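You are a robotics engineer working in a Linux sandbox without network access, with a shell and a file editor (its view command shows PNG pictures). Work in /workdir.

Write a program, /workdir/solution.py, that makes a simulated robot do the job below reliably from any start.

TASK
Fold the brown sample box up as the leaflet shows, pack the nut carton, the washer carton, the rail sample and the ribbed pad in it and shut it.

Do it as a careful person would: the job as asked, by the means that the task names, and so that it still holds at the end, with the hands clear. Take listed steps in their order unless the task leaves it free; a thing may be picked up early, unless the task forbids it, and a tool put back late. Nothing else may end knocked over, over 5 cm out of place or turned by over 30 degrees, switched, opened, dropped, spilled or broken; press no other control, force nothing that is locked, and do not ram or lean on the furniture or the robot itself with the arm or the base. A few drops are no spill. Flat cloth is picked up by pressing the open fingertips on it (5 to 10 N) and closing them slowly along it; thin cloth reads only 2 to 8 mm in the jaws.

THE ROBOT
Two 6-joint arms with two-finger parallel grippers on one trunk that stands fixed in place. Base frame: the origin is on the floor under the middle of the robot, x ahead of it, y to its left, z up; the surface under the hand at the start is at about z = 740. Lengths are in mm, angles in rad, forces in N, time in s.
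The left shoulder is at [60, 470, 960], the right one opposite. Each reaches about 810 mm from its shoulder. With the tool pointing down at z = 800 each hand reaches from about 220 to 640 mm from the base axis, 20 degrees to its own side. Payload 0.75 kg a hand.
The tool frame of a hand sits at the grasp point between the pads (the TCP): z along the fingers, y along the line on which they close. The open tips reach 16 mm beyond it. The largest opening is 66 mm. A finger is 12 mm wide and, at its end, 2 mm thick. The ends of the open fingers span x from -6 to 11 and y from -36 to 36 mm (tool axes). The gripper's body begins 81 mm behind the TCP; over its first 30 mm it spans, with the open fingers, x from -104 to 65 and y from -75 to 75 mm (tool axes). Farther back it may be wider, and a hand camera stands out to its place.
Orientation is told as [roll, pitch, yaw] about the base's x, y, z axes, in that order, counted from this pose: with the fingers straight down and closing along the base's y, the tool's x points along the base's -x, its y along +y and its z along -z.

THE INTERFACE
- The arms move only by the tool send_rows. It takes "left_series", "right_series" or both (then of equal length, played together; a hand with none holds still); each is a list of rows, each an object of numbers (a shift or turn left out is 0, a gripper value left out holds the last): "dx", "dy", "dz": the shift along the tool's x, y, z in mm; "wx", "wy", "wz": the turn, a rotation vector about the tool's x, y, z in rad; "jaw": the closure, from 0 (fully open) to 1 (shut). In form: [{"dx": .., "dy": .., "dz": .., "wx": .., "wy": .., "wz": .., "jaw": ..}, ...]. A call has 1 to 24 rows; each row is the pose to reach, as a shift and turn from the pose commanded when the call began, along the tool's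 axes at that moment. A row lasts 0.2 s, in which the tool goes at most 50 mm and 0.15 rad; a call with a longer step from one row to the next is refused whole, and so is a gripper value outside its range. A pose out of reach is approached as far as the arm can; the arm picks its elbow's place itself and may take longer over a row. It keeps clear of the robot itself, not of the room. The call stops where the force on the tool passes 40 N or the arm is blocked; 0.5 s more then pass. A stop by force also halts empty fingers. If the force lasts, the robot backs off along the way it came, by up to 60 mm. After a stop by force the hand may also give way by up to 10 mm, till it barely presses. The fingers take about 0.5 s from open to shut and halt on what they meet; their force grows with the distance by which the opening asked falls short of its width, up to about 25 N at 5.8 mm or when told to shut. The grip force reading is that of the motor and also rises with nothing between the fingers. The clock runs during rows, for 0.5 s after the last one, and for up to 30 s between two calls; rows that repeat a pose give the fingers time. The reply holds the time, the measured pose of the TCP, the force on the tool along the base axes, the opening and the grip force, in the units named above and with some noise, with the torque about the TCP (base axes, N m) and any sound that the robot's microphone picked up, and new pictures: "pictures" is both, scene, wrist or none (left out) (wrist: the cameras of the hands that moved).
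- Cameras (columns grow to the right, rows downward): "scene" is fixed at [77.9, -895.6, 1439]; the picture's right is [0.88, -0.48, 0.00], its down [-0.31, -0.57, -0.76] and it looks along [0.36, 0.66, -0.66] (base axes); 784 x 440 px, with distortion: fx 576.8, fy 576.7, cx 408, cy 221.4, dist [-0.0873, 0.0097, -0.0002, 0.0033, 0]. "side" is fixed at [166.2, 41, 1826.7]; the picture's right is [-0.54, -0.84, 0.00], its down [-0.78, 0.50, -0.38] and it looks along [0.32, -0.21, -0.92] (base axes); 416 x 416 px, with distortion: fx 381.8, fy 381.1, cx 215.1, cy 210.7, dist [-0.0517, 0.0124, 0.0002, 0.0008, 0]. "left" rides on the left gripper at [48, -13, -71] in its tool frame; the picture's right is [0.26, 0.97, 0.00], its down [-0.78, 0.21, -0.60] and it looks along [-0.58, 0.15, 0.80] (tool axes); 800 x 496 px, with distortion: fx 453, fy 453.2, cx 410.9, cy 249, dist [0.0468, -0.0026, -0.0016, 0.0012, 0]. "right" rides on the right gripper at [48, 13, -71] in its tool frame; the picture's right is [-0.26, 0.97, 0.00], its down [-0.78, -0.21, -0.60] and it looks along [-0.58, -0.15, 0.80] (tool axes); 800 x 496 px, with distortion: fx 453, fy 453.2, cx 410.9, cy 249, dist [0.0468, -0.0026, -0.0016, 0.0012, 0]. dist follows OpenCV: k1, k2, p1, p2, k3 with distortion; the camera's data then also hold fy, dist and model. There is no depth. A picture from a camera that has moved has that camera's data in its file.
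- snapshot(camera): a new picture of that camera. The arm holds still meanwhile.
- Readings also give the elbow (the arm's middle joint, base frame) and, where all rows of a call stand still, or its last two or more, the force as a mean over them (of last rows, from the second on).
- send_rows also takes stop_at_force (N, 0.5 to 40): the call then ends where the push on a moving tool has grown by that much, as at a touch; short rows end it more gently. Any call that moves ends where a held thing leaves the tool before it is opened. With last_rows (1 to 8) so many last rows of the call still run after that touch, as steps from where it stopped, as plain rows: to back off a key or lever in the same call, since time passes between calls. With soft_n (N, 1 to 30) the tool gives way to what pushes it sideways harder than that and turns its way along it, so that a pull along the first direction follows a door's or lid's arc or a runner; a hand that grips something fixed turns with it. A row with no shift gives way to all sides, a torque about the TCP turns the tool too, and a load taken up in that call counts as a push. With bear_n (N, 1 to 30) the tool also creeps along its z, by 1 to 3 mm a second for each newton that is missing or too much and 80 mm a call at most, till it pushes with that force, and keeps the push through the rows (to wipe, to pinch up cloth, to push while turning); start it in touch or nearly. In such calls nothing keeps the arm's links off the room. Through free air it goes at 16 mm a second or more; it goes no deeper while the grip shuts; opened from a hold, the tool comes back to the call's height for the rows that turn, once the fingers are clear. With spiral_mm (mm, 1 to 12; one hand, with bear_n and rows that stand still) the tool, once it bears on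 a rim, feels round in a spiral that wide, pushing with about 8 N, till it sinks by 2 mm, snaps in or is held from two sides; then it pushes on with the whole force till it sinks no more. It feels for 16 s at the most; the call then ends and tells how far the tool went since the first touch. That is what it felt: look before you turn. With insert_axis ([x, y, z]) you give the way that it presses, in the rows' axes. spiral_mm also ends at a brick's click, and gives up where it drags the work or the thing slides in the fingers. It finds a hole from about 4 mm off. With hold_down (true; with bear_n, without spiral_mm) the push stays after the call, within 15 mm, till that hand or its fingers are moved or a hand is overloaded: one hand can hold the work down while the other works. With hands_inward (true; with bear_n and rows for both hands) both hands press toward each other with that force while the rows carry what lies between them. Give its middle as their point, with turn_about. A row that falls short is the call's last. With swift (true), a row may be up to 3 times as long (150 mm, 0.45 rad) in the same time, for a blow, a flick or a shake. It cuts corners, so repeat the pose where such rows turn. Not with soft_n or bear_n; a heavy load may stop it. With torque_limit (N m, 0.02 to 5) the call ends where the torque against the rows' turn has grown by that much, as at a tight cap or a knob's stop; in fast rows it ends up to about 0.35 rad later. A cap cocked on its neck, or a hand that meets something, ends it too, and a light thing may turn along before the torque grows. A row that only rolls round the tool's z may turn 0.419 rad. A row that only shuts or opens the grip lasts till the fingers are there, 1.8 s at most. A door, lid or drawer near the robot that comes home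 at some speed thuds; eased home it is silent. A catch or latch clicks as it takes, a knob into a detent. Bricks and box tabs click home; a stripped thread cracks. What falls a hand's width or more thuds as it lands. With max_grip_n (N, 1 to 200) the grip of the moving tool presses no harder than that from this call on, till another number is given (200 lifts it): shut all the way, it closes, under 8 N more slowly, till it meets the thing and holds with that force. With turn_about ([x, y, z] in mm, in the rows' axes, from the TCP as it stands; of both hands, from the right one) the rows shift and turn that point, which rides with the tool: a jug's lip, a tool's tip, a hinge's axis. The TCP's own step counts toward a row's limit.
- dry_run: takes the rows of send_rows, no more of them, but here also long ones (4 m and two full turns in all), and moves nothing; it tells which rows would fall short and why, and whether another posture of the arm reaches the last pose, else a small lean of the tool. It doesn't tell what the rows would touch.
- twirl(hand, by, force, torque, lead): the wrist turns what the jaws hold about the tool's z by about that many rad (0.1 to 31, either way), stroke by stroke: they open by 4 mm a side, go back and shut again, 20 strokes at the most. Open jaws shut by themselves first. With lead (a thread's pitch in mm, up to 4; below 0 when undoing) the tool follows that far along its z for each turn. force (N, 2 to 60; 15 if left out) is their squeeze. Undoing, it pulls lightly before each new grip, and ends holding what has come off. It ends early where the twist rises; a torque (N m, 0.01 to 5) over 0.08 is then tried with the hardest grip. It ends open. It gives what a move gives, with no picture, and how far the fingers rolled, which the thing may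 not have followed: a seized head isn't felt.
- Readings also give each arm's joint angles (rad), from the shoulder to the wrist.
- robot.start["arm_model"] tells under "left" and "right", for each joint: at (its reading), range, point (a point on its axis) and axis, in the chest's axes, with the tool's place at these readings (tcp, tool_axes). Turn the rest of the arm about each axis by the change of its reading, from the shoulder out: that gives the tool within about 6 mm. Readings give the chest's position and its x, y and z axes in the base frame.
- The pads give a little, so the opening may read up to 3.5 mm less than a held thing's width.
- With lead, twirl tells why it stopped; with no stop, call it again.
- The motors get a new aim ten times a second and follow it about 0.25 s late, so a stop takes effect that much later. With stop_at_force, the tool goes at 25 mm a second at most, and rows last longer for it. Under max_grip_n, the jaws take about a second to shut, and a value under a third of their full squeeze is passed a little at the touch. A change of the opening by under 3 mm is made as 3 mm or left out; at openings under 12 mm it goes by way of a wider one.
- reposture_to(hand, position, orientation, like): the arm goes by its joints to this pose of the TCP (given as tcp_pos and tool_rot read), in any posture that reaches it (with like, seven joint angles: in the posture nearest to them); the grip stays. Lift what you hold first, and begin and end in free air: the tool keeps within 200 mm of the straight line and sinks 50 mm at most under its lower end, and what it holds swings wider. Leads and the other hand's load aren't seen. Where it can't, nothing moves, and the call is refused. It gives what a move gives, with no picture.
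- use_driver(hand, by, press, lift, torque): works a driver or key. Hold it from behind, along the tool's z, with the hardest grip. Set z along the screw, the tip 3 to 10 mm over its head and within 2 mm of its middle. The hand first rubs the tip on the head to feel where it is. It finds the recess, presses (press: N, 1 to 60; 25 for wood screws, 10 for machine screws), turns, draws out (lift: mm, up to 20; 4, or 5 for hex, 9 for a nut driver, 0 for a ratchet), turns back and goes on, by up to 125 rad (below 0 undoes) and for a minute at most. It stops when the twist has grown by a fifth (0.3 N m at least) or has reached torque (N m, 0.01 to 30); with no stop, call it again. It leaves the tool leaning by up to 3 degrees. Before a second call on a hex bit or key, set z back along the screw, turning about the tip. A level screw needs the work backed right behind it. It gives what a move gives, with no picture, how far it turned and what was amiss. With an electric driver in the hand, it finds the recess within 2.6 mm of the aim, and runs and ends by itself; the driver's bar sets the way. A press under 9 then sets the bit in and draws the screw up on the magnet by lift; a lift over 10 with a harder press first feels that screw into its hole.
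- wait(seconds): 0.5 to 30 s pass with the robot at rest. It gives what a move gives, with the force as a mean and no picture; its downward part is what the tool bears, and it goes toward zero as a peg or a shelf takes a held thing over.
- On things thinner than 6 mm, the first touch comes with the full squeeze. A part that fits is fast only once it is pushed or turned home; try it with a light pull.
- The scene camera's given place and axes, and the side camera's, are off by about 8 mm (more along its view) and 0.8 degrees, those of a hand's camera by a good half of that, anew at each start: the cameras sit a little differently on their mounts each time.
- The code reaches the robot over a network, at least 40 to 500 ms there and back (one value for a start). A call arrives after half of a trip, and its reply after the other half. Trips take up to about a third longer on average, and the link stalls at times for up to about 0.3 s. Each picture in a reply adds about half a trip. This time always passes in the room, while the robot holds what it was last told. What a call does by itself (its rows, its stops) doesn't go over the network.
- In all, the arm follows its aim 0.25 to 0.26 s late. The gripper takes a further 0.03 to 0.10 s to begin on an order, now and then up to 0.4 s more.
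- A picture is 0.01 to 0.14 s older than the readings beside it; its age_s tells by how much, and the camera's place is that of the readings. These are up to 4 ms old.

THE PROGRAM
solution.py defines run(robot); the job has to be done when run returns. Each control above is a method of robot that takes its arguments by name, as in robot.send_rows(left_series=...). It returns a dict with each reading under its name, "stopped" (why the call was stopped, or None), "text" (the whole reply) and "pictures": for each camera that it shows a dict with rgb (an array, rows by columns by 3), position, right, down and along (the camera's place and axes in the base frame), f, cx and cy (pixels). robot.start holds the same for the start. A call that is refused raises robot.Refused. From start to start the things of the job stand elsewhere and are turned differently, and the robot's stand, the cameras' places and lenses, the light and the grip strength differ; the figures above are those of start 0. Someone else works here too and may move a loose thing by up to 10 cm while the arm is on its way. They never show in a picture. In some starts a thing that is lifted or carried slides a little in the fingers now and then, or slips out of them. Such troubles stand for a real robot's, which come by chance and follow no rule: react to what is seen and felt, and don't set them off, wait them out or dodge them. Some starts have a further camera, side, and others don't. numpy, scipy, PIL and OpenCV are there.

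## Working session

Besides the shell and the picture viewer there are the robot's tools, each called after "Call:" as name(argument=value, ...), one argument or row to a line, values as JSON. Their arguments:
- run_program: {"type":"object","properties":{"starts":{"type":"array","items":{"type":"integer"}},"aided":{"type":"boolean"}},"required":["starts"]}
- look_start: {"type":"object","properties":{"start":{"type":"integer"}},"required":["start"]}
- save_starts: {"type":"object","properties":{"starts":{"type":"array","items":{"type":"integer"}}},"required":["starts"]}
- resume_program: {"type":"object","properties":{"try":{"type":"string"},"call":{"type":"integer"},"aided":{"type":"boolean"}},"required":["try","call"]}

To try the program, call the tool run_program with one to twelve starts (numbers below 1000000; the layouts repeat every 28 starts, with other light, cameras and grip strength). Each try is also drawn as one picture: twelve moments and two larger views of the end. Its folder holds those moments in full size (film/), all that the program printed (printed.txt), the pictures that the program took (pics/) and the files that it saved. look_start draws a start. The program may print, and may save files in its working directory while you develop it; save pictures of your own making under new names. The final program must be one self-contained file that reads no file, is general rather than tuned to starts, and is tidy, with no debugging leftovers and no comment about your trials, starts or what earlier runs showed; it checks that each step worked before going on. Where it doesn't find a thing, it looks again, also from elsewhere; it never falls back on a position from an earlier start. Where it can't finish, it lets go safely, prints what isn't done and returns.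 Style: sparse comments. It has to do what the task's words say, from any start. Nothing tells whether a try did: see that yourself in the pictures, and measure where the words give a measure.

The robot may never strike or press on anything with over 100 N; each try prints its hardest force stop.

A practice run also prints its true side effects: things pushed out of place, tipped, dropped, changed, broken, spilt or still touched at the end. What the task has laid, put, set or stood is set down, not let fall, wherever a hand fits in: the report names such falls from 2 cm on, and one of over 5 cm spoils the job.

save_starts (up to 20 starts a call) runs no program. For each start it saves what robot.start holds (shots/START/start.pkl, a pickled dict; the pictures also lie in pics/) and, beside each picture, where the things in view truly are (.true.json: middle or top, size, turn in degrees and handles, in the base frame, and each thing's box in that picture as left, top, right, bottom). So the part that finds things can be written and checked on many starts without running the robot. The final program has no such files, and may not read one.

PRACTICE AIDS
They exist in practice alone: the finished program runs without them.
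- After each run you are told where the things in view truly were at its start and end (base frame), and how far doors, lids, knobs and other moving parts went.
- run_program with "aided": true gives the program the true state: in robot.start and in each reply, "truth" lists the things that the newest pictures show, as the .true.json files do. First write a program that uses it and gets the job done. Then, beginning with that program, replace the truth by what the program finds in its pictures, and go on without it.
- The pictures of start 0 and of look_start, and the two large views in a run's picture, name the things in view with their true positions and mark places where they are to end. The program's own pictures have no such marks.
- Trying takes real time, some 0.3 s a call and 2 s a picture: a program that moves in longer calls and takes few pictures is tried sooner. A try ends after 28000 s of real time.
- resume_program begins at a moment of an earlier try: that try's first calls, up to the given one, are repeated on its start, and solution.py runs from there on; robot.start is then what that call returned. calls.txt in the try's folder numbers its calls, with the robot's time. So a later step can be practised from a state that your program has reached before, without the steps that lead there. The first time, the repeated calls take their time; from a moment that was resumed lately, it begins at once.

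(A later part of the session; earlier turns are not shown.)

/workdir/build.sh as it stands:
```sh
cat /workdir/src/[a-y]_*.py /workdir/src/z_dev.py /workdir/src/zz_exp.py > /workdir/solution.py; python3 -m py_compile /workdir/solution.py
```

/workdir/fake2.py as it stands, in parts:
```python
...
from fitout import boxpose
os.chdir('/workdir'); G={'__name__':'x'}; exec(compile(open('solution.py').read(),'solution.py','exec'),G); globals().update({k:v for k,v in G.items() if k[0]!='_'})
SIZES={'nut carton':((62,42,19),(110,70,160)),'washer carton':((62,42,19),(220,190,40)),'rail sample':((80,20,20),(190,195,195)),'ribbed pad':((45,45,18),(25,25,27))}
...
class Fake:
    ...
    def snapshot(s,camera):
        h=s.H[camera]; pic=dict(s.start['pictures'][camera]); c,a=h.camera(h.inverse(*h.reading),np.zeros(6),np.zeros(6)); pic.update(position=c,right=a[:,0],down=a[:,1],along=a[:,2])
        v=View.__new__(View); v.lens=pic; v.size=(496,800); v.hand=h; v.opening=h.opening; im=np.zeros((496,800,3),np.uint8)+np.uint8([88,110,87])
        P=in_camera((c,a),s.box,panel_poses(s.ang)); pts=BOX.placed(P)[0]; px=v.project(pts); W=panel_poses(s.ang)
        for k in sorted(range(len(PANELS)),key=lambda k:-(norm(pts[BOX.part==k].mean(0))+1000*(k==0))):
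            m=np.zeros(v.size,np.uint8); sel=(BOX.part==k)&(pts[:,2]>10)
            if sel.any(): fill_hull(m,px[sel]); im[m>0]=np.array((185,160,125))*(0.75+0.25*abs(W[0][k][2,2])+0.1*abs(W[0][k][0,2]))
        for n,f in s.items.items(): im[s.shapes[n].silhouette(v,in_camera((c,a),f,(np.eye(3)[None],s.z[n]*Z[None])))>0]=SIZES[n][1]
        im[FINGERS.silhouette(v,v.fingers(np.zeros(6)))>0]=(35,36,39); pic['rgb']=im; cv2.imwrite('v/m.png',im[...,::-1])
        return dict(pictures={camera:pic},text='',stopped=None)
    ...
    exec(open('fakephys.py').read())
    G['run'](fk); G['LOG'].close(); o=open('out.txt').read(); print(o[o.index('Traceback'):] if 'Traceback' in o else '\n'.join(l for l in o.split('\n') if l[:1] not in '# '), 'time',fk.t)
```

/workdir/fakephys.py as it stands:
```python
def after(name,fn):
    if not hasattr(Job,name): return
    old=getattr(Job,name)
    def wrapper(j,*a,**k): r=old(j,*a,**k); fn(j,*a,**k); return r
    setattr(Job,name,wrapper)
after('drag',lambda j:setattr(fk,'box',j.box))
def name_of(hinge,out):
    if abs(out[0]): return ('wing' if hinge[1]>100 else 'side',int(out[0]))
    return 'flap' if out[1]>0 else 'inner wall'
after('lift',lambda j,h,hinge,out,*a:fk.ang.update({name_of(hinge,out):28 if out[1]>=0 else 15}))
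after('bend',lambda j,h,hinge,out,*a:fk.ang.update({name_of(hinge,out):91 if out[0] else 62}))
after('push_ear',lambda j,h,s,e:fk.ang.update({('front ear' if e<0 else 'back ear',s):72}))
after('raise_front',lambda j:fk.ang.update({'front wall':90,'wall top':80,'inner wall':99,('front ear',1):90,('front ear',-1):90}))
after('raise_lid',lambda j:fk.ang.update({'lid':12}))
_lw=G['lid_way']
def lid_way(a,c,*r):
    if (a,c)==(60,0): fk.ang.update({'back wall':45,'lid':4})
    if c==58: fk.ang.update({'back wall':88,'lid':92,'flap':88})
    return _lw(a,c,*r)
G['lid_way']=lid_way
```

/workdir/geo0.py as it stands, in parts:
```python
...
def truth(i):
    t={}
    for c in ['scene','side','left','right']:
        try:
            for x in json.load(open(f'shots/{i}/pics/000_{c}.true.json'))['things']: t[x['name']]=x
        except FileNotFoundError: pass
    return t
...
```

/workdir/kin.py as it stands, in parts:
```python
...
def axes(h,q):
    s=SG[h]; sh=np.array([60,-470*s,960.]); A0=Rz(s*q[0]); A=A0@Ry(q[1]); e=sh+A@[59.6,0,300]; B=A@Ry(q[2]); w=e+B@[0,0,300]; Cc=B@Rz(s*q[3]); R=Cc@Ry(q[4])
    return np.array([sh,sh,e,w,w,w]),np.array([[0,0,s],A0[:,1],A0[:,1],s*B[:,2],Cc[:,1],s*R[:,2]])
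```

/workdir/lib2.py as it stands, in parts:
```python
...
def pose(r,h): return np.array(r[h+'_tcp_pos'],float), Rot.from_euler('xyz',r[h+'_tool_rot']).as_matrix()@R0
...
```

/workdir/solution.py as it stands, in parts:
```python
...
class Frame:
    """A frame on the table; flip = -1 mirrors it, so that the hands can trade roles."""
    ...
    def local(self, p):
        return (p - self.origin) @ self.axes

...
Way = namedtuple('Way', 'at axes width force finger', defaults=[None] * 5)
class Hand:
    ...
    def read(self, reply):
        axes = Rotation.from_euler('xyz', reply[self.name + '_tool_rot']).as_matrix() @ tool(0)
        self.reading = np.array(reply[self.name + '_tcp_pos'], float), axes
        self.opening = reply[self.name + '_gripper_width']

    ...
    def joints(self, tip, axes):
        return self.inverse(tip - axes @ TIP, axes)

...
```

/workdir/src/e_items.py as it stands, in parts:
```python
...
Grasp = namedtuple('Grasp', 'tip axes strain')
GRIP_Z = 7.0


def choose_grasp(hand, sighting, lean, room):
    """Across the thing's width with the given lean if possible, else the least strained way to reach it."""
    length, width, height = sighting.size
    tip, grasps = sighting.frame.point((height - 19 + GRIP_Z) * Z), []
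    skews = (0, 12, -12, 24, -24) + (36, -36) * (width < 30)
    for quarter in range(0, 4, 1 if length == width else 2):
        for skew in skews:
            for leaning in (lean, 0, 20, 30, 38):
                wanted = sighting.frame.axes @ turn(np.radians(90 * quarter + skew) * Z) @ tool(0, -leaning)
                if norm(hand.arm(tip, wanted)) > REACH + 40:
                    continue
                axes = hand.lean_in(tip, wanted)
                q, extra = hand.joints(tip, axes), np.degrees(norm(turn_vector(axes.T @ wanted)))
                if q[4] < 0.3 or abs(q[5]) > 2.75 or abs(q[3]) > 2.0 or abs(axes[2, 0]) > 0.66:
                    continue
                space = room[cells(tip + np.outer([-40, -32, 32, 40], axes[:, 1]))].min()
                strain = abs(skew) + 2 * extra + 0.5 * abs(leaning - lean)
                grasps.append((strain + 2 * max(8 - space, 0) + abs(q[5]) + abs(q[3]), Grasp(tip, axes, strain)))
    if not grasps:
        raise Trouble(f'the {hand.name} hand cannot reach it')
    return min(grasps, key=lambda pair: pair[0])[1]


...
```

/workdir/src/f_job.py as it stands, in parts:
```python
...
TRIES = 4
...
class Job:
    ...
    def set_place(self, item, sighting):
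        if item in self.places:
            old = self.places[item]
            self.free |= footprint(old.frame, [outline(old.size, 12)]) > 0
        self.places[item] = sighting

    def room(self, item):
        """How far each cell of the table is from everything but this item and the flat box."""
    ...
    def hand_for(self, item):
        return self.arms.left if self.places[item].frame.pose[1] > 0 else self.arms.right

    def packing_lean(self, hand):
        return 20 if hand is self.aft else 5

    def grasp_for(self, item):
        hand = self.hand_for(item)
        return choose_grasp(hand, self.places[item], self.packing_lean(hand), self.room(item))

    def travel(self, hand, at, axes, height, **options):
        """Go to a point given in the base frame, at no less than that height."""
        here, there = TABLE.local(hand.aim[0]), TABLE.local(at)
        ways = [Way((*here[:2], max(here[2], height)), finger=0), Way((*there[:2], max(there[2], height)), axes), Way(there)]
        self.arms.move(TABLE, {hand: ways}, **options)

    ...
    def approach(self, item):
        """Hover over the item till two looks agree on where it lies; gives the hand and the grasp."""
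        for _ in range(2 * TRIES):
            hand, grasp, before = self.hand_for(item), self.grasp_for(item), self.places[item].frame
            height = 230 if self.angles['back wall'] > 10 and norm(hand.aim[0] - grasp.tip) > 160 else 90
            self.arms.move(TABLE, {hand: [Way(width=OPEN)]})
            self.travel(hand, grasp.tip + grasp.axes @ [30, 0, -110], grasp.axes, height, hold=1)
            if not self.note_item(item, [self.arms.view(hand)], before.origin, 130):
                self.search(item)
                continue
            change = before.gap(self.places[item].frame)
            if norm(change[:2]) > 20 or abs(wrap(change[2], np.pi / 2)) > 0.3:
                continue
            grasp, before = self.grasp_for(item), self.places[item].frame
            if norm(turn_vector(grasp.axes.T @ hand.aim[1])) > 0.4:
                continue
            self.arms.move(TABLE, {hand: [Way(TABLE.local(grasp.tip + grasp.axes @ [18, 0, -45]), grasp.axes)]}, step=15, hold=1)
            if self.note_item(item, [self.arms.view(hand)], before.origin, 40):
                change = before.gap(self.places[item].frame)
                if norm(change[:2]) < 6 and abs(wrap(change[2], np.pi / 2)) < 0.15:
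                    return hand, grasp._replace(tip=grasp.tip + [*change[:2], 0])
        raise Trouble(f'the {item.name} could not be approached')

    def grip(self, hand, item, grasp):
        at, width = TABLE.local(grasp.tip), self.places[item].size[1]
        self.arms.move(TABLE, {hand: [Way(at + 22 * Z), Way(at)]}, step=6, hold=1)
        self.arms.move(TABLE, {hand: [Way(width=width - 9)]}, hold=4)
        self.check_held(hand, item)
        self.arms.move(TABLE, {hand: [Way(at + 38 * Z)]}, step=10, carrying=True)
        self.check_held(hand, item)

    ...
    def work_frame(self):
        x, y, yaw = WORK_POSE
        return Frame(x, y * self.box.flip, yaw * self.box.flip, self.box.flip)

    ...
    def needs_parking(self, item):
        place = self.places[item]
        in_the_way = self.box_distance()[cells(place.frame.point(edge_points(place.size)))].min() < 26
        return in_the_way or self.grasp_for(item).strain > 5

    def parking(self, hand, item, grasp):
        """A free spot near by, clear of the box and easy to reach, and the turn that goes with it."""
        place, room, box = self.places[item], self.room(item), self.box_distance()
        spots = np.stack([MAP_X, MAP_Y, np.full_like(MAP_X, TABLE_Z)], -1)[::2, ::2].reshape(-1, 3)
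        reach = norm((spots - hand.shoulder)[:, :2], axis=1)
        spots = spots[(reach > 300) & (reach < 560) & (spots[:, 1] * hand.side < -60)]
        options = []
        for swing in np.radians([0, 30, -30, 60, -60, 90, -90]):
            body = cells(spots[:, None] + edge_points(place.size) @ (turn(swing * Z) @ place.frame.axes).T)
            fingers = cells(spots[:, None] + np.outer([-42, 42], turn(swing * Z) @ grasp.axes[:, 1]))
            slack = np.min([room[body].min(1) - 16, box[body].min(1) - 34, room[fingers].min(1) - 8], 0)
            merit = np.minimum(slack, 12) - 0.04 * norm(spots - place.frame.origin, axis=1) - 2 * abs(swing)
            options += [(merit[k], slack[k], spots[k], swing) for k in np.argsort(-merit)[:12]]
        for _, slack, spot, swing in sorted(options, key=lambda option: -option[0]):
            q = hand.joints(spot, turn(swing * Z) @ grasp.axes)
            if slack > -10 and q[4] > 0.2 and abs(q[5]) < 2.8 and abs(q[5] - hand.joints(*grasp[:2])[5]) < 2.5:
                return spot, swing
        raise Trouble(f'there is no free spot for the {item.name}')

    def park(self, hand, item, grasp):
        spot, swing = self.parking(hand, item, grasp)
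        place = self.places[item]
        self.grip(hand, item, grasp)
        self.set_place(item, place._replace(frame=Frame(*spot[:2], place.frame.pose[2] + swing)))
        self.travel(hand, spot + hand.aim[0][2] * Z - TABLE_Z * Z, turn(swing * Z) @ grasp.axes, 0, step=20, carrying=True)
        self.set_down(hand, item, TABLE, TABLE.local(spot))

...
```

```bash
cd /workdir; sed -n 1355,1359p solution.py; grep -B6 -A8 "STEP shut" out.txt | cut -c1-170; grep -n "pack:" out.txt | cut -c1-150
```

```text
                   fore: [Way((0, -70, 110), tool(-90, 0, -35), 60, NO_FORCE, 0), Way((0, -70, 57))]})
        self.move({fore: [Way((0, -70, 51), force=-12 * Z)]}, step=3)
        self.move({aft: [behind(50, 8, 122), behind(70, 10, 122), behind(85, 12, 110), behind(90, 30, 85)]}, step=10)
        self.move({aft: [behind(90, 42, 70), behind(90, 54, 60)]}, step=6)
        self.move({fore: [Way(force=NO_FORCE), Way((0, -85, 62)), Way((0, -130, 95)),
#340 set_down:982 t=764.8 r [-42. -31.  21.] lag [0. 0. 0.] w44
#341 set_down:983 t=766.5 r [-42. -31.   9.] lag [-0.5 -1.1 -1.8] w44
#342 set_down:984 t=768.0 r [-42. -31.   9.] lag [-0.5 -1.1 -1.8] w54.0
#343 set_down:985 t=770.3 r [-42. -31.  79.] lag [0. 0. 0.] w54.0
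#344 look:906 t=771.8 r [-42. -86. 133.] lag [0.  0.  0.1] w66.0
LOOK 345 [400.4 -46.4] -7.9 
STEP shut
#346 look:906 t=773.5 r [  30. -150.  151.] lag [-0. -0. -0.] w66.0
LOOK 347 [399.9 -45.8] -8.0 
#349 shut:1354 t=781.7 l [  0. 211. 110.] lag [-0.  0. -0.] w50.0 | r [  0. -70.  59.] lag [0. 0. 0.] w60.0
#350 shut:1356 t=783.2 r [  0. -70.  53.] lag [ -4.6  -7.3 -12.5] w60.0
#351 shut:1357 t=788.5 l [ -0.  35. 127.] lag [-2.6 -2.4 -0.4] w50.0
#352 shut:1358 t=790.6 l [ 0. 29. 89.] lag [-2.  -1.3 -1.1] w50.0
#353 shut:1359 t=795.5 r [  -0. -130.  150.] lag [0. 0. 0.] w42.0
#354 shut:1361 t=796.4 l [-0. 26. 86.] lag [-1.9 -1.1 -1.2] w50.0
240:#273 pack:1061 t=623.8 r [  -0. -260.  170.] lag [0.  0.  0.1] w66.0
249:#283 pack:1068 t=649.2 l [-30. 330. 227.] lag [-0.   0.   0.1] w51.0
257:#293 pack:1061 t=665.9 r [  -0. -260.  170.] lag [0.  0.  0.1] w66.0
266:#303 pack:1068 t=691.7 l [-30. 330. 227.] lag [-0.   0.   0.1] w51.0
```

```bash
cd /workdir; cat geo0.py | head -20; python3 - <<'E'
import os; os.chdir('/workdir')
from geo0 import truth
for st in (5,6): 
    t=truth(st); print([k for k in t if not k.startswith('brown')])
    for k in t:
        if 'leaf' in k: print(t[k])
E
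python3 lay.py | cut -c1-200
```

```text
import json,numpy as np,collections
def truth(i):
    t={}
    for c in ['scene','side','left','right']:
        try:
            for x in json.load(open(f'shots/{i}/pics/000_{c}.true.json'))['things']: t[x['name']]=x
        except FileNotFoundError: pass
    return t
if __name__=='__main__':
  acc=collections.defaultdict(list)
  for i in range(28):
    t=truth(i); b=t['brown sample box']; c=np.array(b['centre'][:2])
    a=np.radians(b['yaw'])
    if 'brown sample box lid' in t and 'brown sample box inner wall' in t:
        d=np.array(t['brown sample box lid']['centre'][:2])-np.array(t['brown sample box inner wall']['centre'][:2]); a=np.arctan2(d[1],d[0])-np.pi/2
    R=np.array([[np.cos(a),np.sin(a)],[-np.sin(a),np.cos(a)]])
    for n,x in t.items():
        if n.startswith('brown') and 'pivot' in x:
            acc[n].append(np.r_[R@(x['centre'][:2]-c),R@(x['pivot'][:2]-c),x['pivot'][2],R@(x['handles'][0][:2]-c) if 'handles' in x else [0,0],R@x['axis'][:2],x['now']])
  np.set_printoptions(precision=1,suppress=True,linewidth=200)
['nut carton', 'washer carton', 'rail sample', 'ribbed pad']
['nut carton', 'washer carton', 'rail sample', 'ribbed pad']
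 0 box 525,-217,9 | nut 461,194 d487 a63 | was 630,160 d649 a32 | rai 594,-459 d534 a69 | rib 308,-489 d249 a12
 1 box 460,-121,16 | nut 544,323 d506 a32 | was 658,238 d641 a48 | rai 714,-398 d658 a-88 | rib 451,-405 d396 a86
 2 box 441,-92,28 | nut 297,236 d333 a-33 | was 601,251 d584 a2 | rai 302,-297 d297 a-78 | rib 562,-405 d506 a-66
 3 box 390,-62,6 | nut 319,375 d276 a-50 | was 584,323 d544 a-12 | rai 486,-370 d438 a62 | rib 588,-308 d552 a74
 4 box 463,-226,14 | nut 635,306 d598 a-48 | was 329,159 d411 a30 | rai 354,-466 d294 a-7 | rib 532,-494 d473 a27
 5 box 362,-121,9 | nut 423,237 d431 a-63 | was 543,234 d538 a27 | rai 424,-364 d379 a11 | rib 515,-359 d468 a-3
 6 box 395,54,-161 | nut 394,311 d370 a-30 | was 544,268 d524 a-55 | rai 280,-317 d268 a36 | rib 676,-353 d627 a42
 7 box 346,-161,-0 | nut 545,228 d542 a47 | was 404,347 d365 a-69 | rai 376,-385 d327 a82 | rib 545,-321 d507 a-16
 8 box 396,34,13 | nut 561,354 d514 a53 | was 450,396 d397 a-71 | rai 393,-331 d361 a-28 | rib 591,-336 d548 a-9
 9 box 368,-15,30 | nut 570,212 d572 a-57 | was 452,323 d419 a83 | rai 403,-355 d362 a-71 | rib 601,-263 d579 a-18
10 box 419,-126,2 | nut 635,244 d618 a-29 | was 436,244 d439 a34 | rai 662,-346 d615 a-39 | rib 541,-360 d493 a-76
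11 box 428,-189,-17 | nut 355,132 d449 a41 | was 482,213 d494 a79 | rai 307,-397 d258 a40 | rib 760,-336 d713 a16
12 box 420,-125,-20 | nut 431,298 d409 a-59 | was 438,410 d383 a17 | rai 574,-359 d526 a21 | rib 483,-395 d430 a48
13 box 439,-20,-6 | nut 444,424 d387 a49 | was 607,364 d557 a-20 | rai 484,-284 d463 a18 | rib 621,-373 d569 a3
14 box 422,-78,24 | nut 563,189 d576 a-61 | was 479,245 d476 a15 | rai 571,-382 d519 a4 | rib 446,-411 d390 a50
15 box 409,-120,3 | nut 449,279 d433 a66 | was 594,213 d593 a26 | rai 354,-354 d316 a-46 | rib 558,-402 d503 a31
16 box 376,-80,31 | nut 307,253 d329 a-9 | was 523,269 d505 a-59 | rai 304,-340 d276 a10 | rib 540,-375 d489 a-2
17 box 433,-69,13 | nut 297,290 d298 a-10 | was 631,256 d610 a41 | rai 353,-321 d329 a8 | rib 526,-329 d487 a78
18 box 445,13,-13 | nut 370,394 d319 a-88 | was 457,367 d410 a-44 | rai 542,-270 d522 a-51 | rib 573,-351 d527 a74
19 box 380,-118,159 | nut 382,148 d455 a80 | was 324,278 d326 a79 | rai 537,-373 d487 a-76 | rib 436,-452 d376 a66
20 box 396,-31,9 | nut 701,294 d665 a-69 | was 557,275 d534 a-61 | rai 384,-423 d327 a-4 | rib 555,-273 d533 a29
21 box 354,-187,38 | nut 587,223 d582 a82 | was 471,313 d440 a29 | rai 333,-471 d273 a-50 | rib 516,-478 d456 a-61
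22 box 391,-27,-1 | nut 401,390 d350 a-61 | was 616,335 d572 a-45 | rai 299,-327 d279 a45 | rib 593,-235 d583 a-69
23 box 427,13,36 | nut 413,371 d367 a63 | was 578,340 d534 a87 | rai 678,-265 d651 a29 | rib 521,-248 d512 a-24
24 box 402,-45,-8 | nut 432,356 d389 a9 | was 293,285 d298 a-21 | rai 441,-330 d406 a49 | rib 659,-319 d618 a-40
25 box 452,12,-16 | nut 569,337 d526 a-7 | was 329,338 d300 a-3 | rai 564,-270 d542 a-53 | rib 464,-322 d430 a-84
26 box 415,-32,32 | nut 579,363 d530 a-52 | was 410,302 d388 a-44 | rai 505,-317 d471 a-42 | rib 516,-414 d459 a-62
27 box 404,-105,-26 | nut 320,334 d293 a-74 | was 530,357 d483 a-11 | rai 360,-376 d314 a1 | rib 613,-315 d574 a-11
{'leaflet', 'post cap', 'ribbed pad', 'nut carton', 'trestle post', 'rail sample', 'washer carton', 'trestle foot'}
```

```bash
cd /workdir; python3 - <<'E'
import os,json; os.chdir('/workdir')
import importlib, fitout, geo0
for st in range(28):
    t=geo0.truth(st); L=t.get('leaflet')
    if L: print(st,L['centre'],L.get('size'),L.get('yaw'),L.get('tilt'), [ (k,t[k]['centre']) for k in t if 'post' in k or 'trestle' in k][:1])
    else: print(st,'-',[k for k in t if not k.startswith('brown')][4:])
E
```

```text
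0 - []
1 - []
2 - []
3 - []
4 - []
5 - []
6 - []
7 - []
8 - []
9 - []
10 - []
11 - []
12 - []
13 - []
14 - []
15 - []
16 - []
17 - []
18 - []
19 - []
20 [719.0, 750.0, 873.0] [420.0, 193.0, 265.0] -90.0 0 [('trestle foot', [450.0, 750.0, 767.0])]
21 [717.0, -237.0, 873.0] [420.0, 193.0, 265.0] -103.0 0 []
22 - []
23 - []
24 - []
25 - []
26 - []
27 - []
```

View /workdir/start0/pics/000_scene.png

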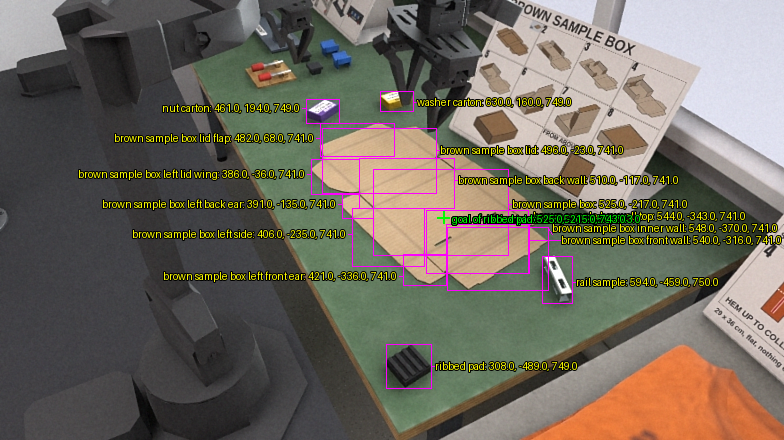

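```bash
cd /workdir; python3 - <<'E'
s=open('src/e_items.py').read()
s=s.replace('''GRIP_Z = 7.0


def choose_grasp(hand, sighting, lean, room):
''','''GRIP_Z = 7.0
# In the tool's axes from the tip: where to hover for a look, and balls of 35 mm round the gripper's body.
HOVER = np.array([30, 0, -110])
BODY = np.array([(45, 0, -100), (-5, 50, -105), (-5, -50, -105), (-85, 0, -128), (0, 0, -170), (0, 0, -230)])


def lid_clearance(box, tip, axes):
    """How far a hand that comes down to the tip stays from the half-raised lid."""
    points = box.local(tip + np.vstack([BODY, BODY + HOVER]) @ axes.T)
    return norm(points - points.clip((-100, 70, 0), (100, 212, 185)), axis=1).min() - 35


def choose_grasp(hand, sighting, lean, room, box):
''')
s=s.replace("strain = abs(skew) + 2 * extra + 0.5 * abs(leaning - lean)","strain = abs(skew) + 2 * extra + 0.5 * abs(leaning - lean)\n                if box:\n                    strain += max(12 - lid_clearance(box, tip, axes), 0)")
open('src/e_items.py','w').write(s)
s=open('src/f_job.py').read()
s=s.replace('''    def grasp_for(self, item):
        hand = self.hand_for(item)
        return choose_grasp(hand, self.places[item], self.packing_lean(hand), self.room(item))
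''','''    def grasp_for(self, item, lid_up):
        hand = self.hand_for(item)
        return choose_grasp(hand, self.places[item], self.packing_lean(hand), self.room(item), lid_up and self.work_frame())
''')
s=s.replace('''        ways = [Way((*here[:2], max(here[2], height)), finger=0), Way((*there[:2], max(there[2], height)), axes), Way(there)]
''','''        height = max(here[2], there[2], height)
        ways = [Way((*here[:2], height), finger=0), Way((*there[:2], height), axes), Way(there)]
''')
s=s.replace('''        for _ in range(2 * TRIES):
            hand, grasp, before = self.hand_for(item), self.grasp_for(item), self.places[item].frame
            height = 230 if self.angles['back wall'] > 10 and norm(hand.aim[0] - grasp.tip) > 160 else 90
''','''        lid_up = self.angles['back wall'] > 10
        for _ in range(2 * TRIES):
            hand, grasp, before = self.hand_for(item), self.grasp_for(item, lid_up), self.places[item].frame
            height = 225 if lid_up and hand is self.aft and norm(hand.aim[0] - grasp.tip) > 160 else 90
''')
s=s.replace("grasp.tip + grasp.axes @ [30, 0, -110]","grasp.tip + grasp.axes @ HOVER")
s=s.replace("grasp, before = self.grasp_for(item), self.places[item].frame","grasp, before = self.grasp_for(item, lid_up), self.places[item].frame")
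s=s.replace("self.grasp_for(item).strain > 5","self.grasp_for(item, True).strain > 5")
s=s.replace('''            if slack > -10 and q[4] > 0.2 and abs(q[5]) < 2.8 and abs(q[5] - hand.joints(*grasp[:2])[5]) < 2.5:
                return spot, swing
''','''            if slack > -10 and q[4] > 0.2 and abs(q[5]) < 2.8 and abs(q[5] - hand.joints(*grasp[:2])[5]) < 2.5:
                parked = place._replace(frame=Frame(*spot[:2], place.frame.pose[2] + swing))
                if choose_grasp(hand, parked, self.packing_lean(hand), room, self.work_frame()).strain < 1:
                    return parked, swing
''')
s=s.replace('''        spot, swing = self.parking(hand, item, grasp)
        place = self.places[item]
        self.grip(hand, item, grasp)
        self.set_place(item, place._replace(frame=Frame(*spot[:2], place.frame.pose[2] + swing)))
''','''        parked, swing = self.parking(hand, item, grasp)
        spot = parked.frame.origin
        self.grip(hand, item, grasp)
        self.set_place(item, parked)
''')
s=s.replace("np.argsort(-merit)[:12]]","np.argsort(-merit)[:60:3]]")
open('src/f_job.py','w').write(s)
E
sh build.sh; cat > fk_all.sh <<'E'
mkdir -p /tmp/fk; for st in "$@"; do echo $st; done | xargs -P 8 -I{} sh -c 'mkdir -p /tmp/fk/{}; FKDIR=/tmp/fk/{} python3 /workdir/fake2.py {} c > /tmp/fk/{}/log 2>&1'
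E
python3 - <<'E'
s=open('/workdir/fake2.py').read()
s=s.replace("os.chdir('/workdir'); G={'__name__':'x'}; exec(compile(open('solution.py').read(),'solution.py','exec'),G);","WD=os.environ.get('FKDIR','/workdir'); os.chdir(WD); G={'__name__':'x'}; exec(compile(open('/workdir/solution.py').read(),'solution.py','exec'),G); os.chdir('/workdir');")
s=s.replace("o=open('out.txt').read()","o=open(WD+'/out.txt').read()").replace("; cv2.imwrite('v/m.png',im[...,::-1])","; cv2.imwrite(WD+'/last.png',im[...,::-1])")
open('/workdir/fake2.py','w').write(s)
E
nproc; time sh fk_all.sh $(seq 0 27); for st in $(seq 0 27); do echo "== $st $(grep -c park: /tmp/fk/$st/out.txt) $(grep -c 'set_down' /tmp/fk/$st/out.txt) $(tail -1 /tmp/fk/$st/log | cut -c1-100)"; grep -E "^(travel|approach|grip|set_down|pack|drag|view_blank|survey|search|look|rise|   wrist|x.Trouble|[A-Za-z]*Error)" /tmp/fk/$st/log | grep -v -E "stalk/lid=[4-9]$|rise.*platform=1" | cut -c1-140 | head -8; done
```

```text
2
== 0 0 24 LOOK 380 [400.  -45.6] -8.1 lid=108/0? time 841.3999999999996
== 1 0 24 LOOK 382 [399.6 -45.7] -8.0 lid=108/0? time 849.3999999999997
== 2 0 20 LOOK 363 [399.8 -45.9] -8.0 lid=108/0? time 810.6999999999996
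== 3 0 16 LOOK 340 [399.9 -46.1] -8.0 lid=108/0? time 778.5999999999997
== 4 0 20 LOOK 359 [400.1 -46.2] -8.1 lid=108/0? time 807.6999999999996
travel:942 l:finger-/platform=-3 l:finger+/platform=9 l:stalk/platform=13
set_down:995 l:stalk/platform=-15 l:finger-/platform=-14 l:rail/platform=-1 l:finger+/platform=-0
set_down:996 l:stalk/platform=-27 l:finger-/platform=-18 l:rail/platform=-13 l:finger+/platform=-0
set_down:997 l:stalk/platform=-27 l:finger-/platform=-20 l:rail/platform=-13 l:finger+/platform=3
set_down:998 l:stalk/platform=-19 l:finger-/platform=-17 l:rail/platform=-5 l:finger+/platform=3
approach:962 l:finger-/platform=7
travel:942 l:finger+/platform=7 l:finger-/platform=7
approach:973 l:finger-/platform=-27 l:finger+/platform=-10 l:stalk/platform=9
== 5 0 24 LOOK 378 [400.3 -45.9] -8.0 lid=108/0? time 830.3999999999996
== 6 0 4  time 80.90000000000003
x.Trouble: the rail sample could not be approached
== 7 0 24 LOOK 377 [399.8 -45.9] -8.0 lid=108/0? time 828.4999999999999
== 8 0 16 LOOK 350 [400.1 -45.5] -7.9 lid=108/0? time 786.3999999999996
== 9 0 24 LOOK 383 [400.4 -45.9] -8.0 lid=108/0? time 840.4999999999997
== 10 0 24 LOOK 389 [400.1 -46.1] -8.0 lid=108/0? time 847.0999999999997
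== 11 0 12  time 163.20000000000007
travel:942 l:finger-/platform=1 l:finger+/platform=6 l:stalk/platform=10
set_down:995 l:stalk/platform=-15 l:finger-/platform=-10 l:finger+/platform=-4 l:rail/platform=-1
set_down:996 l:stalk/platform=-27 l:finger-/platform=-15 l:rail/platform=-13 l:finger+/platform=-7
set_down:997 l:stalk/platform=-27 l:finger-/platform=-16 l:rail/platform=-13 l:finger+/platform=-6
set_down:998 l:stalk/platform=-19 l:finger-/platform=-13 l:finger+/platform=-5 l:rail/platform=-5
approach:962 l:finger-/platform=12
travel:942 l:finger+/platform=7 l:finger-/platform=7
approach:973 l:finger-/platform=-23 l:finger+/platform=-16 l:stalk/platform=9
== 12 0 24 LOOK 417 [399.4 -45.9] -8.0 lid=108/0? time 869.6999999999997
== 13 0 0  time 619.0999999999993
x.Trouble: the nut carton could not be approached
== 14 0 24 LOOK 377 [400.3 -45.8] -8.0 lid=108/0? time 831.8999999999999
== 15 0 0  time 65.09999999999998
x.Trouble: the nut carton could not be approached
== 16 0 24 LOOK 377 [400. -46.] -8.1 lid=108/0? time 829.4999999999997
== 17 0 4  time 118.40000000000005
x.Trouble: the nut carton could not be approached
== 18 0 20 LOOK 358 [399.9 -45.9] -8.0 lid=108/0? time 801.5999999999997
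== 19 0 24 LOOK 378 [400.4  45.6] 8.0 lid=108/0? time 839.9999999999997
== 20 0 0  time 64.6
travel:942 l:wrist/leaflet=1 l:fore/leaflet=6
approach:973 l:wrist/leaflet=0 l:fore/leaflet=15
approach:962 l:wrist/leaflet=24
travel:942 l:wrist/leaflet=-3 l:fore/leaflet=2
approach:973 l:wrist/leaflet=-2 l:fore/leaflet=12
approach:962 l:wrist/leaflet=23
travel:942 l:wrist/leaflet=-0 l:fore/leaflet=3
approach:973 l:wrist/leaflet=0 l:fore/leaflet=13
== 21 0 4  time 69.49999999999999
drag:1109 l:mount/platform=5 l:rail/platform=11
drag:1110 l:mount/platform=4 l:rail/platform=9
x.Trouble: the left arm would pass a joint limit
== 22 0 16 LOOK 344 [400.2 -45.8] -8.0 lid=108/0? time 775.5999999999996
== 23 0 0  time 33.699999999999996
x.Trouble: the rail sample is not in the fingers
== 24 0 28 LOOK 408 [399.4 -45.3] -7.7 lid=108/0? time 887.2999999999994
== 25 0 24 LOOK 382 [399.9 -45.7] -8.0 lid=108/0? time 840.7
== 26 0 20 LOOK 358 [399.6 -45.7] -8.0 lid=108/0? time 801.9999999999998
drag:1109 l:rail/platform=11 l:mount/platform=12
drag:1110 l:rail/platform=9 l:mount/platform=11
drag:1111 l:rail/platform=9 l:mount/platform=11
== 27 0 16 LOOK 339 [399.8 -45.9] -8.0 lid=108/0? time 772.6999999999996
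real	4m29.846s
user	8m46.241s
sys	0m5.254s
```

Call:
run_program(
  starts=[29,3],
  aided=true,
)

```text
start 29: the program ran to its end; ended at 448 s after 210 calls; force stops 0; side effects: sb box is still touched; picture: runs/046_start29/film.png
truly, at the start (base frame, mm): brown sample box middle [460.0, -121.0, 741.0], turned 16.0 degrees; nut carton middle [544.0, 323.0, 749.0], turned 15.0 degrees; brown sample box inside top [459.0, -120.0, 743.0], turned 16.0 degrees; washer carton middle [658.0, 238.0, 749.0], turned 27.0 degrees; rail sample middle [714.0, -398.0, 750.0], turned 98.0 degrees; ribbed pad middle [451.0, -405.0, 749.0], turned 95.0 degrees; brown sample box left front ear middle [373.0, -254.0, 741.0], turned to -0.0 degrees (shut 90.0, open 0.0); brown sample box left side middle [344.0, -155.0, 741.0], turned to 0.0 degrees (shut 90.0, open 0.0); brown sample box lid middle [405.0, 67.0, 741.0], turned to 0.0 degrees (shut 90.0, open 0.0); brown sample box left lid wing middle [298.0, 39.0, 741.0], turned to 0.0 degrees (shut 90.0, open 0.0); brown sample box lid flap middle [379.0, 154.0, 741.0], turned to 0.0 degrees (shut 90.0, open 0.0); brown sample box front wall middle [488.0, -218.0, 741.0], turned to -0.0 degrees (shut 90.0, open 0.0); brown sample box wall top middle [496.0, -244.0, 741.0], turned to -0.0 degrees (shut 90.0, open 0.0); brown sample box inner wall middle [504.0, -270.0, 741.0], turned to 0.0 degrees (shut 90.0, open 0.0); brown sample box left back ear middle [316.0, -59.0, 741.0], turned to 0.0 degrees (shut 90.0, open 0.0); brown sample box back wall middle [431.0, -25.0, 741.0], turned to -0.0 degrees (shut 90.0, open 0.0)
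truly, at the end (base frame, mm): brown sample box middle [432.0, -27.0, 741.0], turned -18.0 degrees; nut carton middle [544.0, 323.0, 749.0], turned 15.0 degrees; brown sample box inside top [432.0, -26.0, 743.0], turned -18.0 degrees; washer carton middle [610.0, 288.0, 749.0], turned 25.0 degrees; rail sample middle [621.0, -403.0, 750.0], turned 128.0 degrees; ribbed pad middle [451.0, -405.0, 749.0], turned 95.0 degrees; brown sample box back wall middle [463.0, 68.0, 742.0], turned to 0.2 degrees (shut 90.0, open 0.0); brown sample box left side middle [342.0, 3.0, 766.0], turned to 94.1 degrees (shut 90.0, open 0.0); brown sample box right side middle [526.0, -58.0, 766.0], turned to 84.0 degrees (shut 90.0, open 0.0); brown sample box right back ear middle [558.0, 37.0, 765.0], turned to -1.1 degrees (shut 90.0, open 0.0); brown sample box left front ear middle [347.0, -74.0, 763.0], turned to 94.0 degrees (shut 90.0, open 0.0); brown sample box left back ear middle [354.0, 97.0, 767.0], turned to -41.9 degrees (shut 90.0, open 0.0); brown sample box front wall middle [400.0, -123.0, 742.0], turned to -0.0 degrees (shut 90.0, open 0.0); brown sample box wall top middle [391.0, -149.0, 742.0], turned to 0.0 degrees (shut 90.0, open 0.0); brown sample box lid middle [493.0, 159.0, 742.0], turned to -0.3 degrees (shut 90.0, open 0.0); brown sample box right front ear middle [494.0, -156.0, 765.0], turned to -1.2 degrees (shut 90.0, open 0.0)
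truly, parts that move: brown sample box left front ear turns from 90 (shut) to 0 (open) degrees: -0 at the start, -69.2 to 163.3 on the way, 94 at the end; brown sample box left side turns from 90 (shut) to 0 (open) degrees: 0 at the start, 0 to 159.3 on the way, 94.1 at the end; brown sample box lid turns from 90 (shut) to 0 (open) degrees: 0 at the start, -0.3 to 0.1 on the way, -0.3 at the end; brown sample box left lid wing turns from 90 (shut) to 0 (open) degrees: 0 at the start, 0 to 0.3 on the way, 0.3 at the end; brown sample box lid flap turns from 90 (shut) to 0 (open) degrees: 0 at the start, 0 to 0.3 on the way, 0.3 at the end; brown sample box front wall turns from 90 (shut) to 0 (open) degrees: -0 at the start, -0 to 0.3 on the way, -0 at the end; brown sample box wall top turns from 90 (shut) to 0 (open) degrees: -0 at the start, -0.1 to -0 on the way, 0 at the end; brown sample box inner wall turns from 90 (shut) to 0 (open) degrees: 0 at the start, 0 to 0.1 on the way, 0 at the end

start 3: the program ran to its end; ended at 360 s after 159 calls; force stops 0; side effects: sb box is still touched; picture: runs/046_start3/film.png
truly, at the start (base frame, mm): brown sample box middle [390.0, -62.0, 741.0], turned 6.0 degrees; nut carton middle [319.0, 375.0, 749.0], turned 110.0 degrees; brown sample box inside top [389.0, -60.0, 743.0], turned 6.0 degrees; washer carton middle [584.0, 323.0, 749.0], turned -28.0 degrees; rail sample middle [486.0, -370.0, 750.0], turned 75.0 degrees; ribbed pad middle [588.0, -308.0, 749.0], turned -89.0 degrees; brown sample box wall top middle [403.0, -189.0, 741.0], turned to -0.0 degrees (shut 90.0, open 0.0); brown sample box inner wall middle [406.0, -216.0, 741.0], turned to 0.0 degrees (shut 90.0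, open 0.0); brown sample box front wall middle [400.0, -162.0, 741.0], turned to -0.0 degrees (shut 90.0, open 0.0); brown sample box left front ear middle [281.0, -177.0, 741.0], turned to -0.0 degrees (shut 90.0, open 0.0); brown sample box left side middle [270.0, -75.0, 741.0], turned to 0.0 degrees (shut 90.0, open 0.0); brown sample box right front ear middle [520.0, -151.0, 741.0], turned to -0.0 degrees (shut 90.0, open 0.0); brown sample box lid middle [369.0, 133.0, 741.0], turned to 0.0 degrees (shut 90.0, open 0.0); brown sample box left lid wing middle [259.0, 125.0, 741.0], turned to 0.0 degrees (shut 90.0, open 0.0); brown sample box lid flap middle [359.0, 224.0, 741.0], turned to 0.0 degrees (shut 90.0, open 0.0); brown sample box right side middle [510.0, -49.0, 741.0], turned to 0.0 degrees (shut 90.0, open 0.0)
truly, at the end (base frame, mm): brown sample box middle [401.0, -50.0, 741.0], turned -7.0 degrees; nut carton middle [319.0, 375.0, 749.0], turned 110.0 degrees; brown sample box inside top [401.0, -49.0, 743.0], turned -7.0 degrees; washer carton middle [584.0, 323.0, 749.0], turned -28.0 degrees; rail sample middle [486.0, -370.0, 750.0], turned 75.0 degrees; ribbed pad middle [588.0, -308.0, 749.0], turned -89.0 degrees; brown sample box back wall middle [413.0, 50.0, 742.0], turned to 0.3 degrees (shut 90.0, open 0.0); brown sample box left side middle [306.0, -39.0, 766.0], turned to 92.0 degrees (shut 90.0, open 0.0); brown sample box right side middle [499.0, -62.0, 766.0], turned to 83.9 degrees (shut 90.0, open 0.0); brown sample box left front ear middle [326.0, -111.0, 765.0], turned to 98.6 degrees (shut 90.0, open 0.0); brown sample box right back ear middle [511.0, 37.0, 765.0], turned to -0.7 degrees (shut 90.0, open 0.0);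 brown sample box left back ear middle [299.0, 56.0, 766.0], turned to -43.1 degrees (shut 90.0, open 0.0); brown sample box front wall middle [389.0, -150.0, 741.0], turned to -0.0 degrees (shut 90.0, open 0.0); brown sample box wall top middle [386.0, -177.0, 742.0], turned to 0.0 degrees (shut 90.0, open 0.0); brown sample box lid middle [424.0, 145.0, 742.0], turned to -0.3 degrees (shut 90.0, open 0.0); brown sample box right front ear middle [487.0, -164.0, 765.0], turned to -0.6 degrees (shut 90.0, open 0.0)
truly, parts that move: brown sample box wall top turns from 90 (shut) to 0 (open) degrees: -0 at the start, -0 to -0 on the way, 0 at the end; brown sample box inner wall turns from 90 (shut) to 0 (open) degrees: 0 at the start, 0 to 0.1 on the way, 0 at the end; brown sample box front wall turns from 90 (shut) to 0 (open) degrees: -0 at the start, -0 to 0.5 on the way, -0 at the end; brown sample box left front ear turns from 90 (shut) to 0 (open) degrees: -0 at the start, -71.3 to 165.5 on the way, 98.6 at the end; brown sample box left side turns from 90 (shut) to 0 (open) degrees: 0 at the start, 0 to 159.9 on the way, 92 at the end; brown sample box right front ear turns from 90 (shut) to 0 (open) degrees: -0 at the start, -14.7 to -0 on the way, -0.6 at the end; brown sample box lid turns from 90 (shut) to 0 (open) degrees: 0 at the start, -0.3 to 0 on the way, -0.3 at the end; brown sample box left lid wing turns from 90 (shut) to 0 (open) degrees: 0 at the start, 0 to 0.2 on the way, 0.2 at the end
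```

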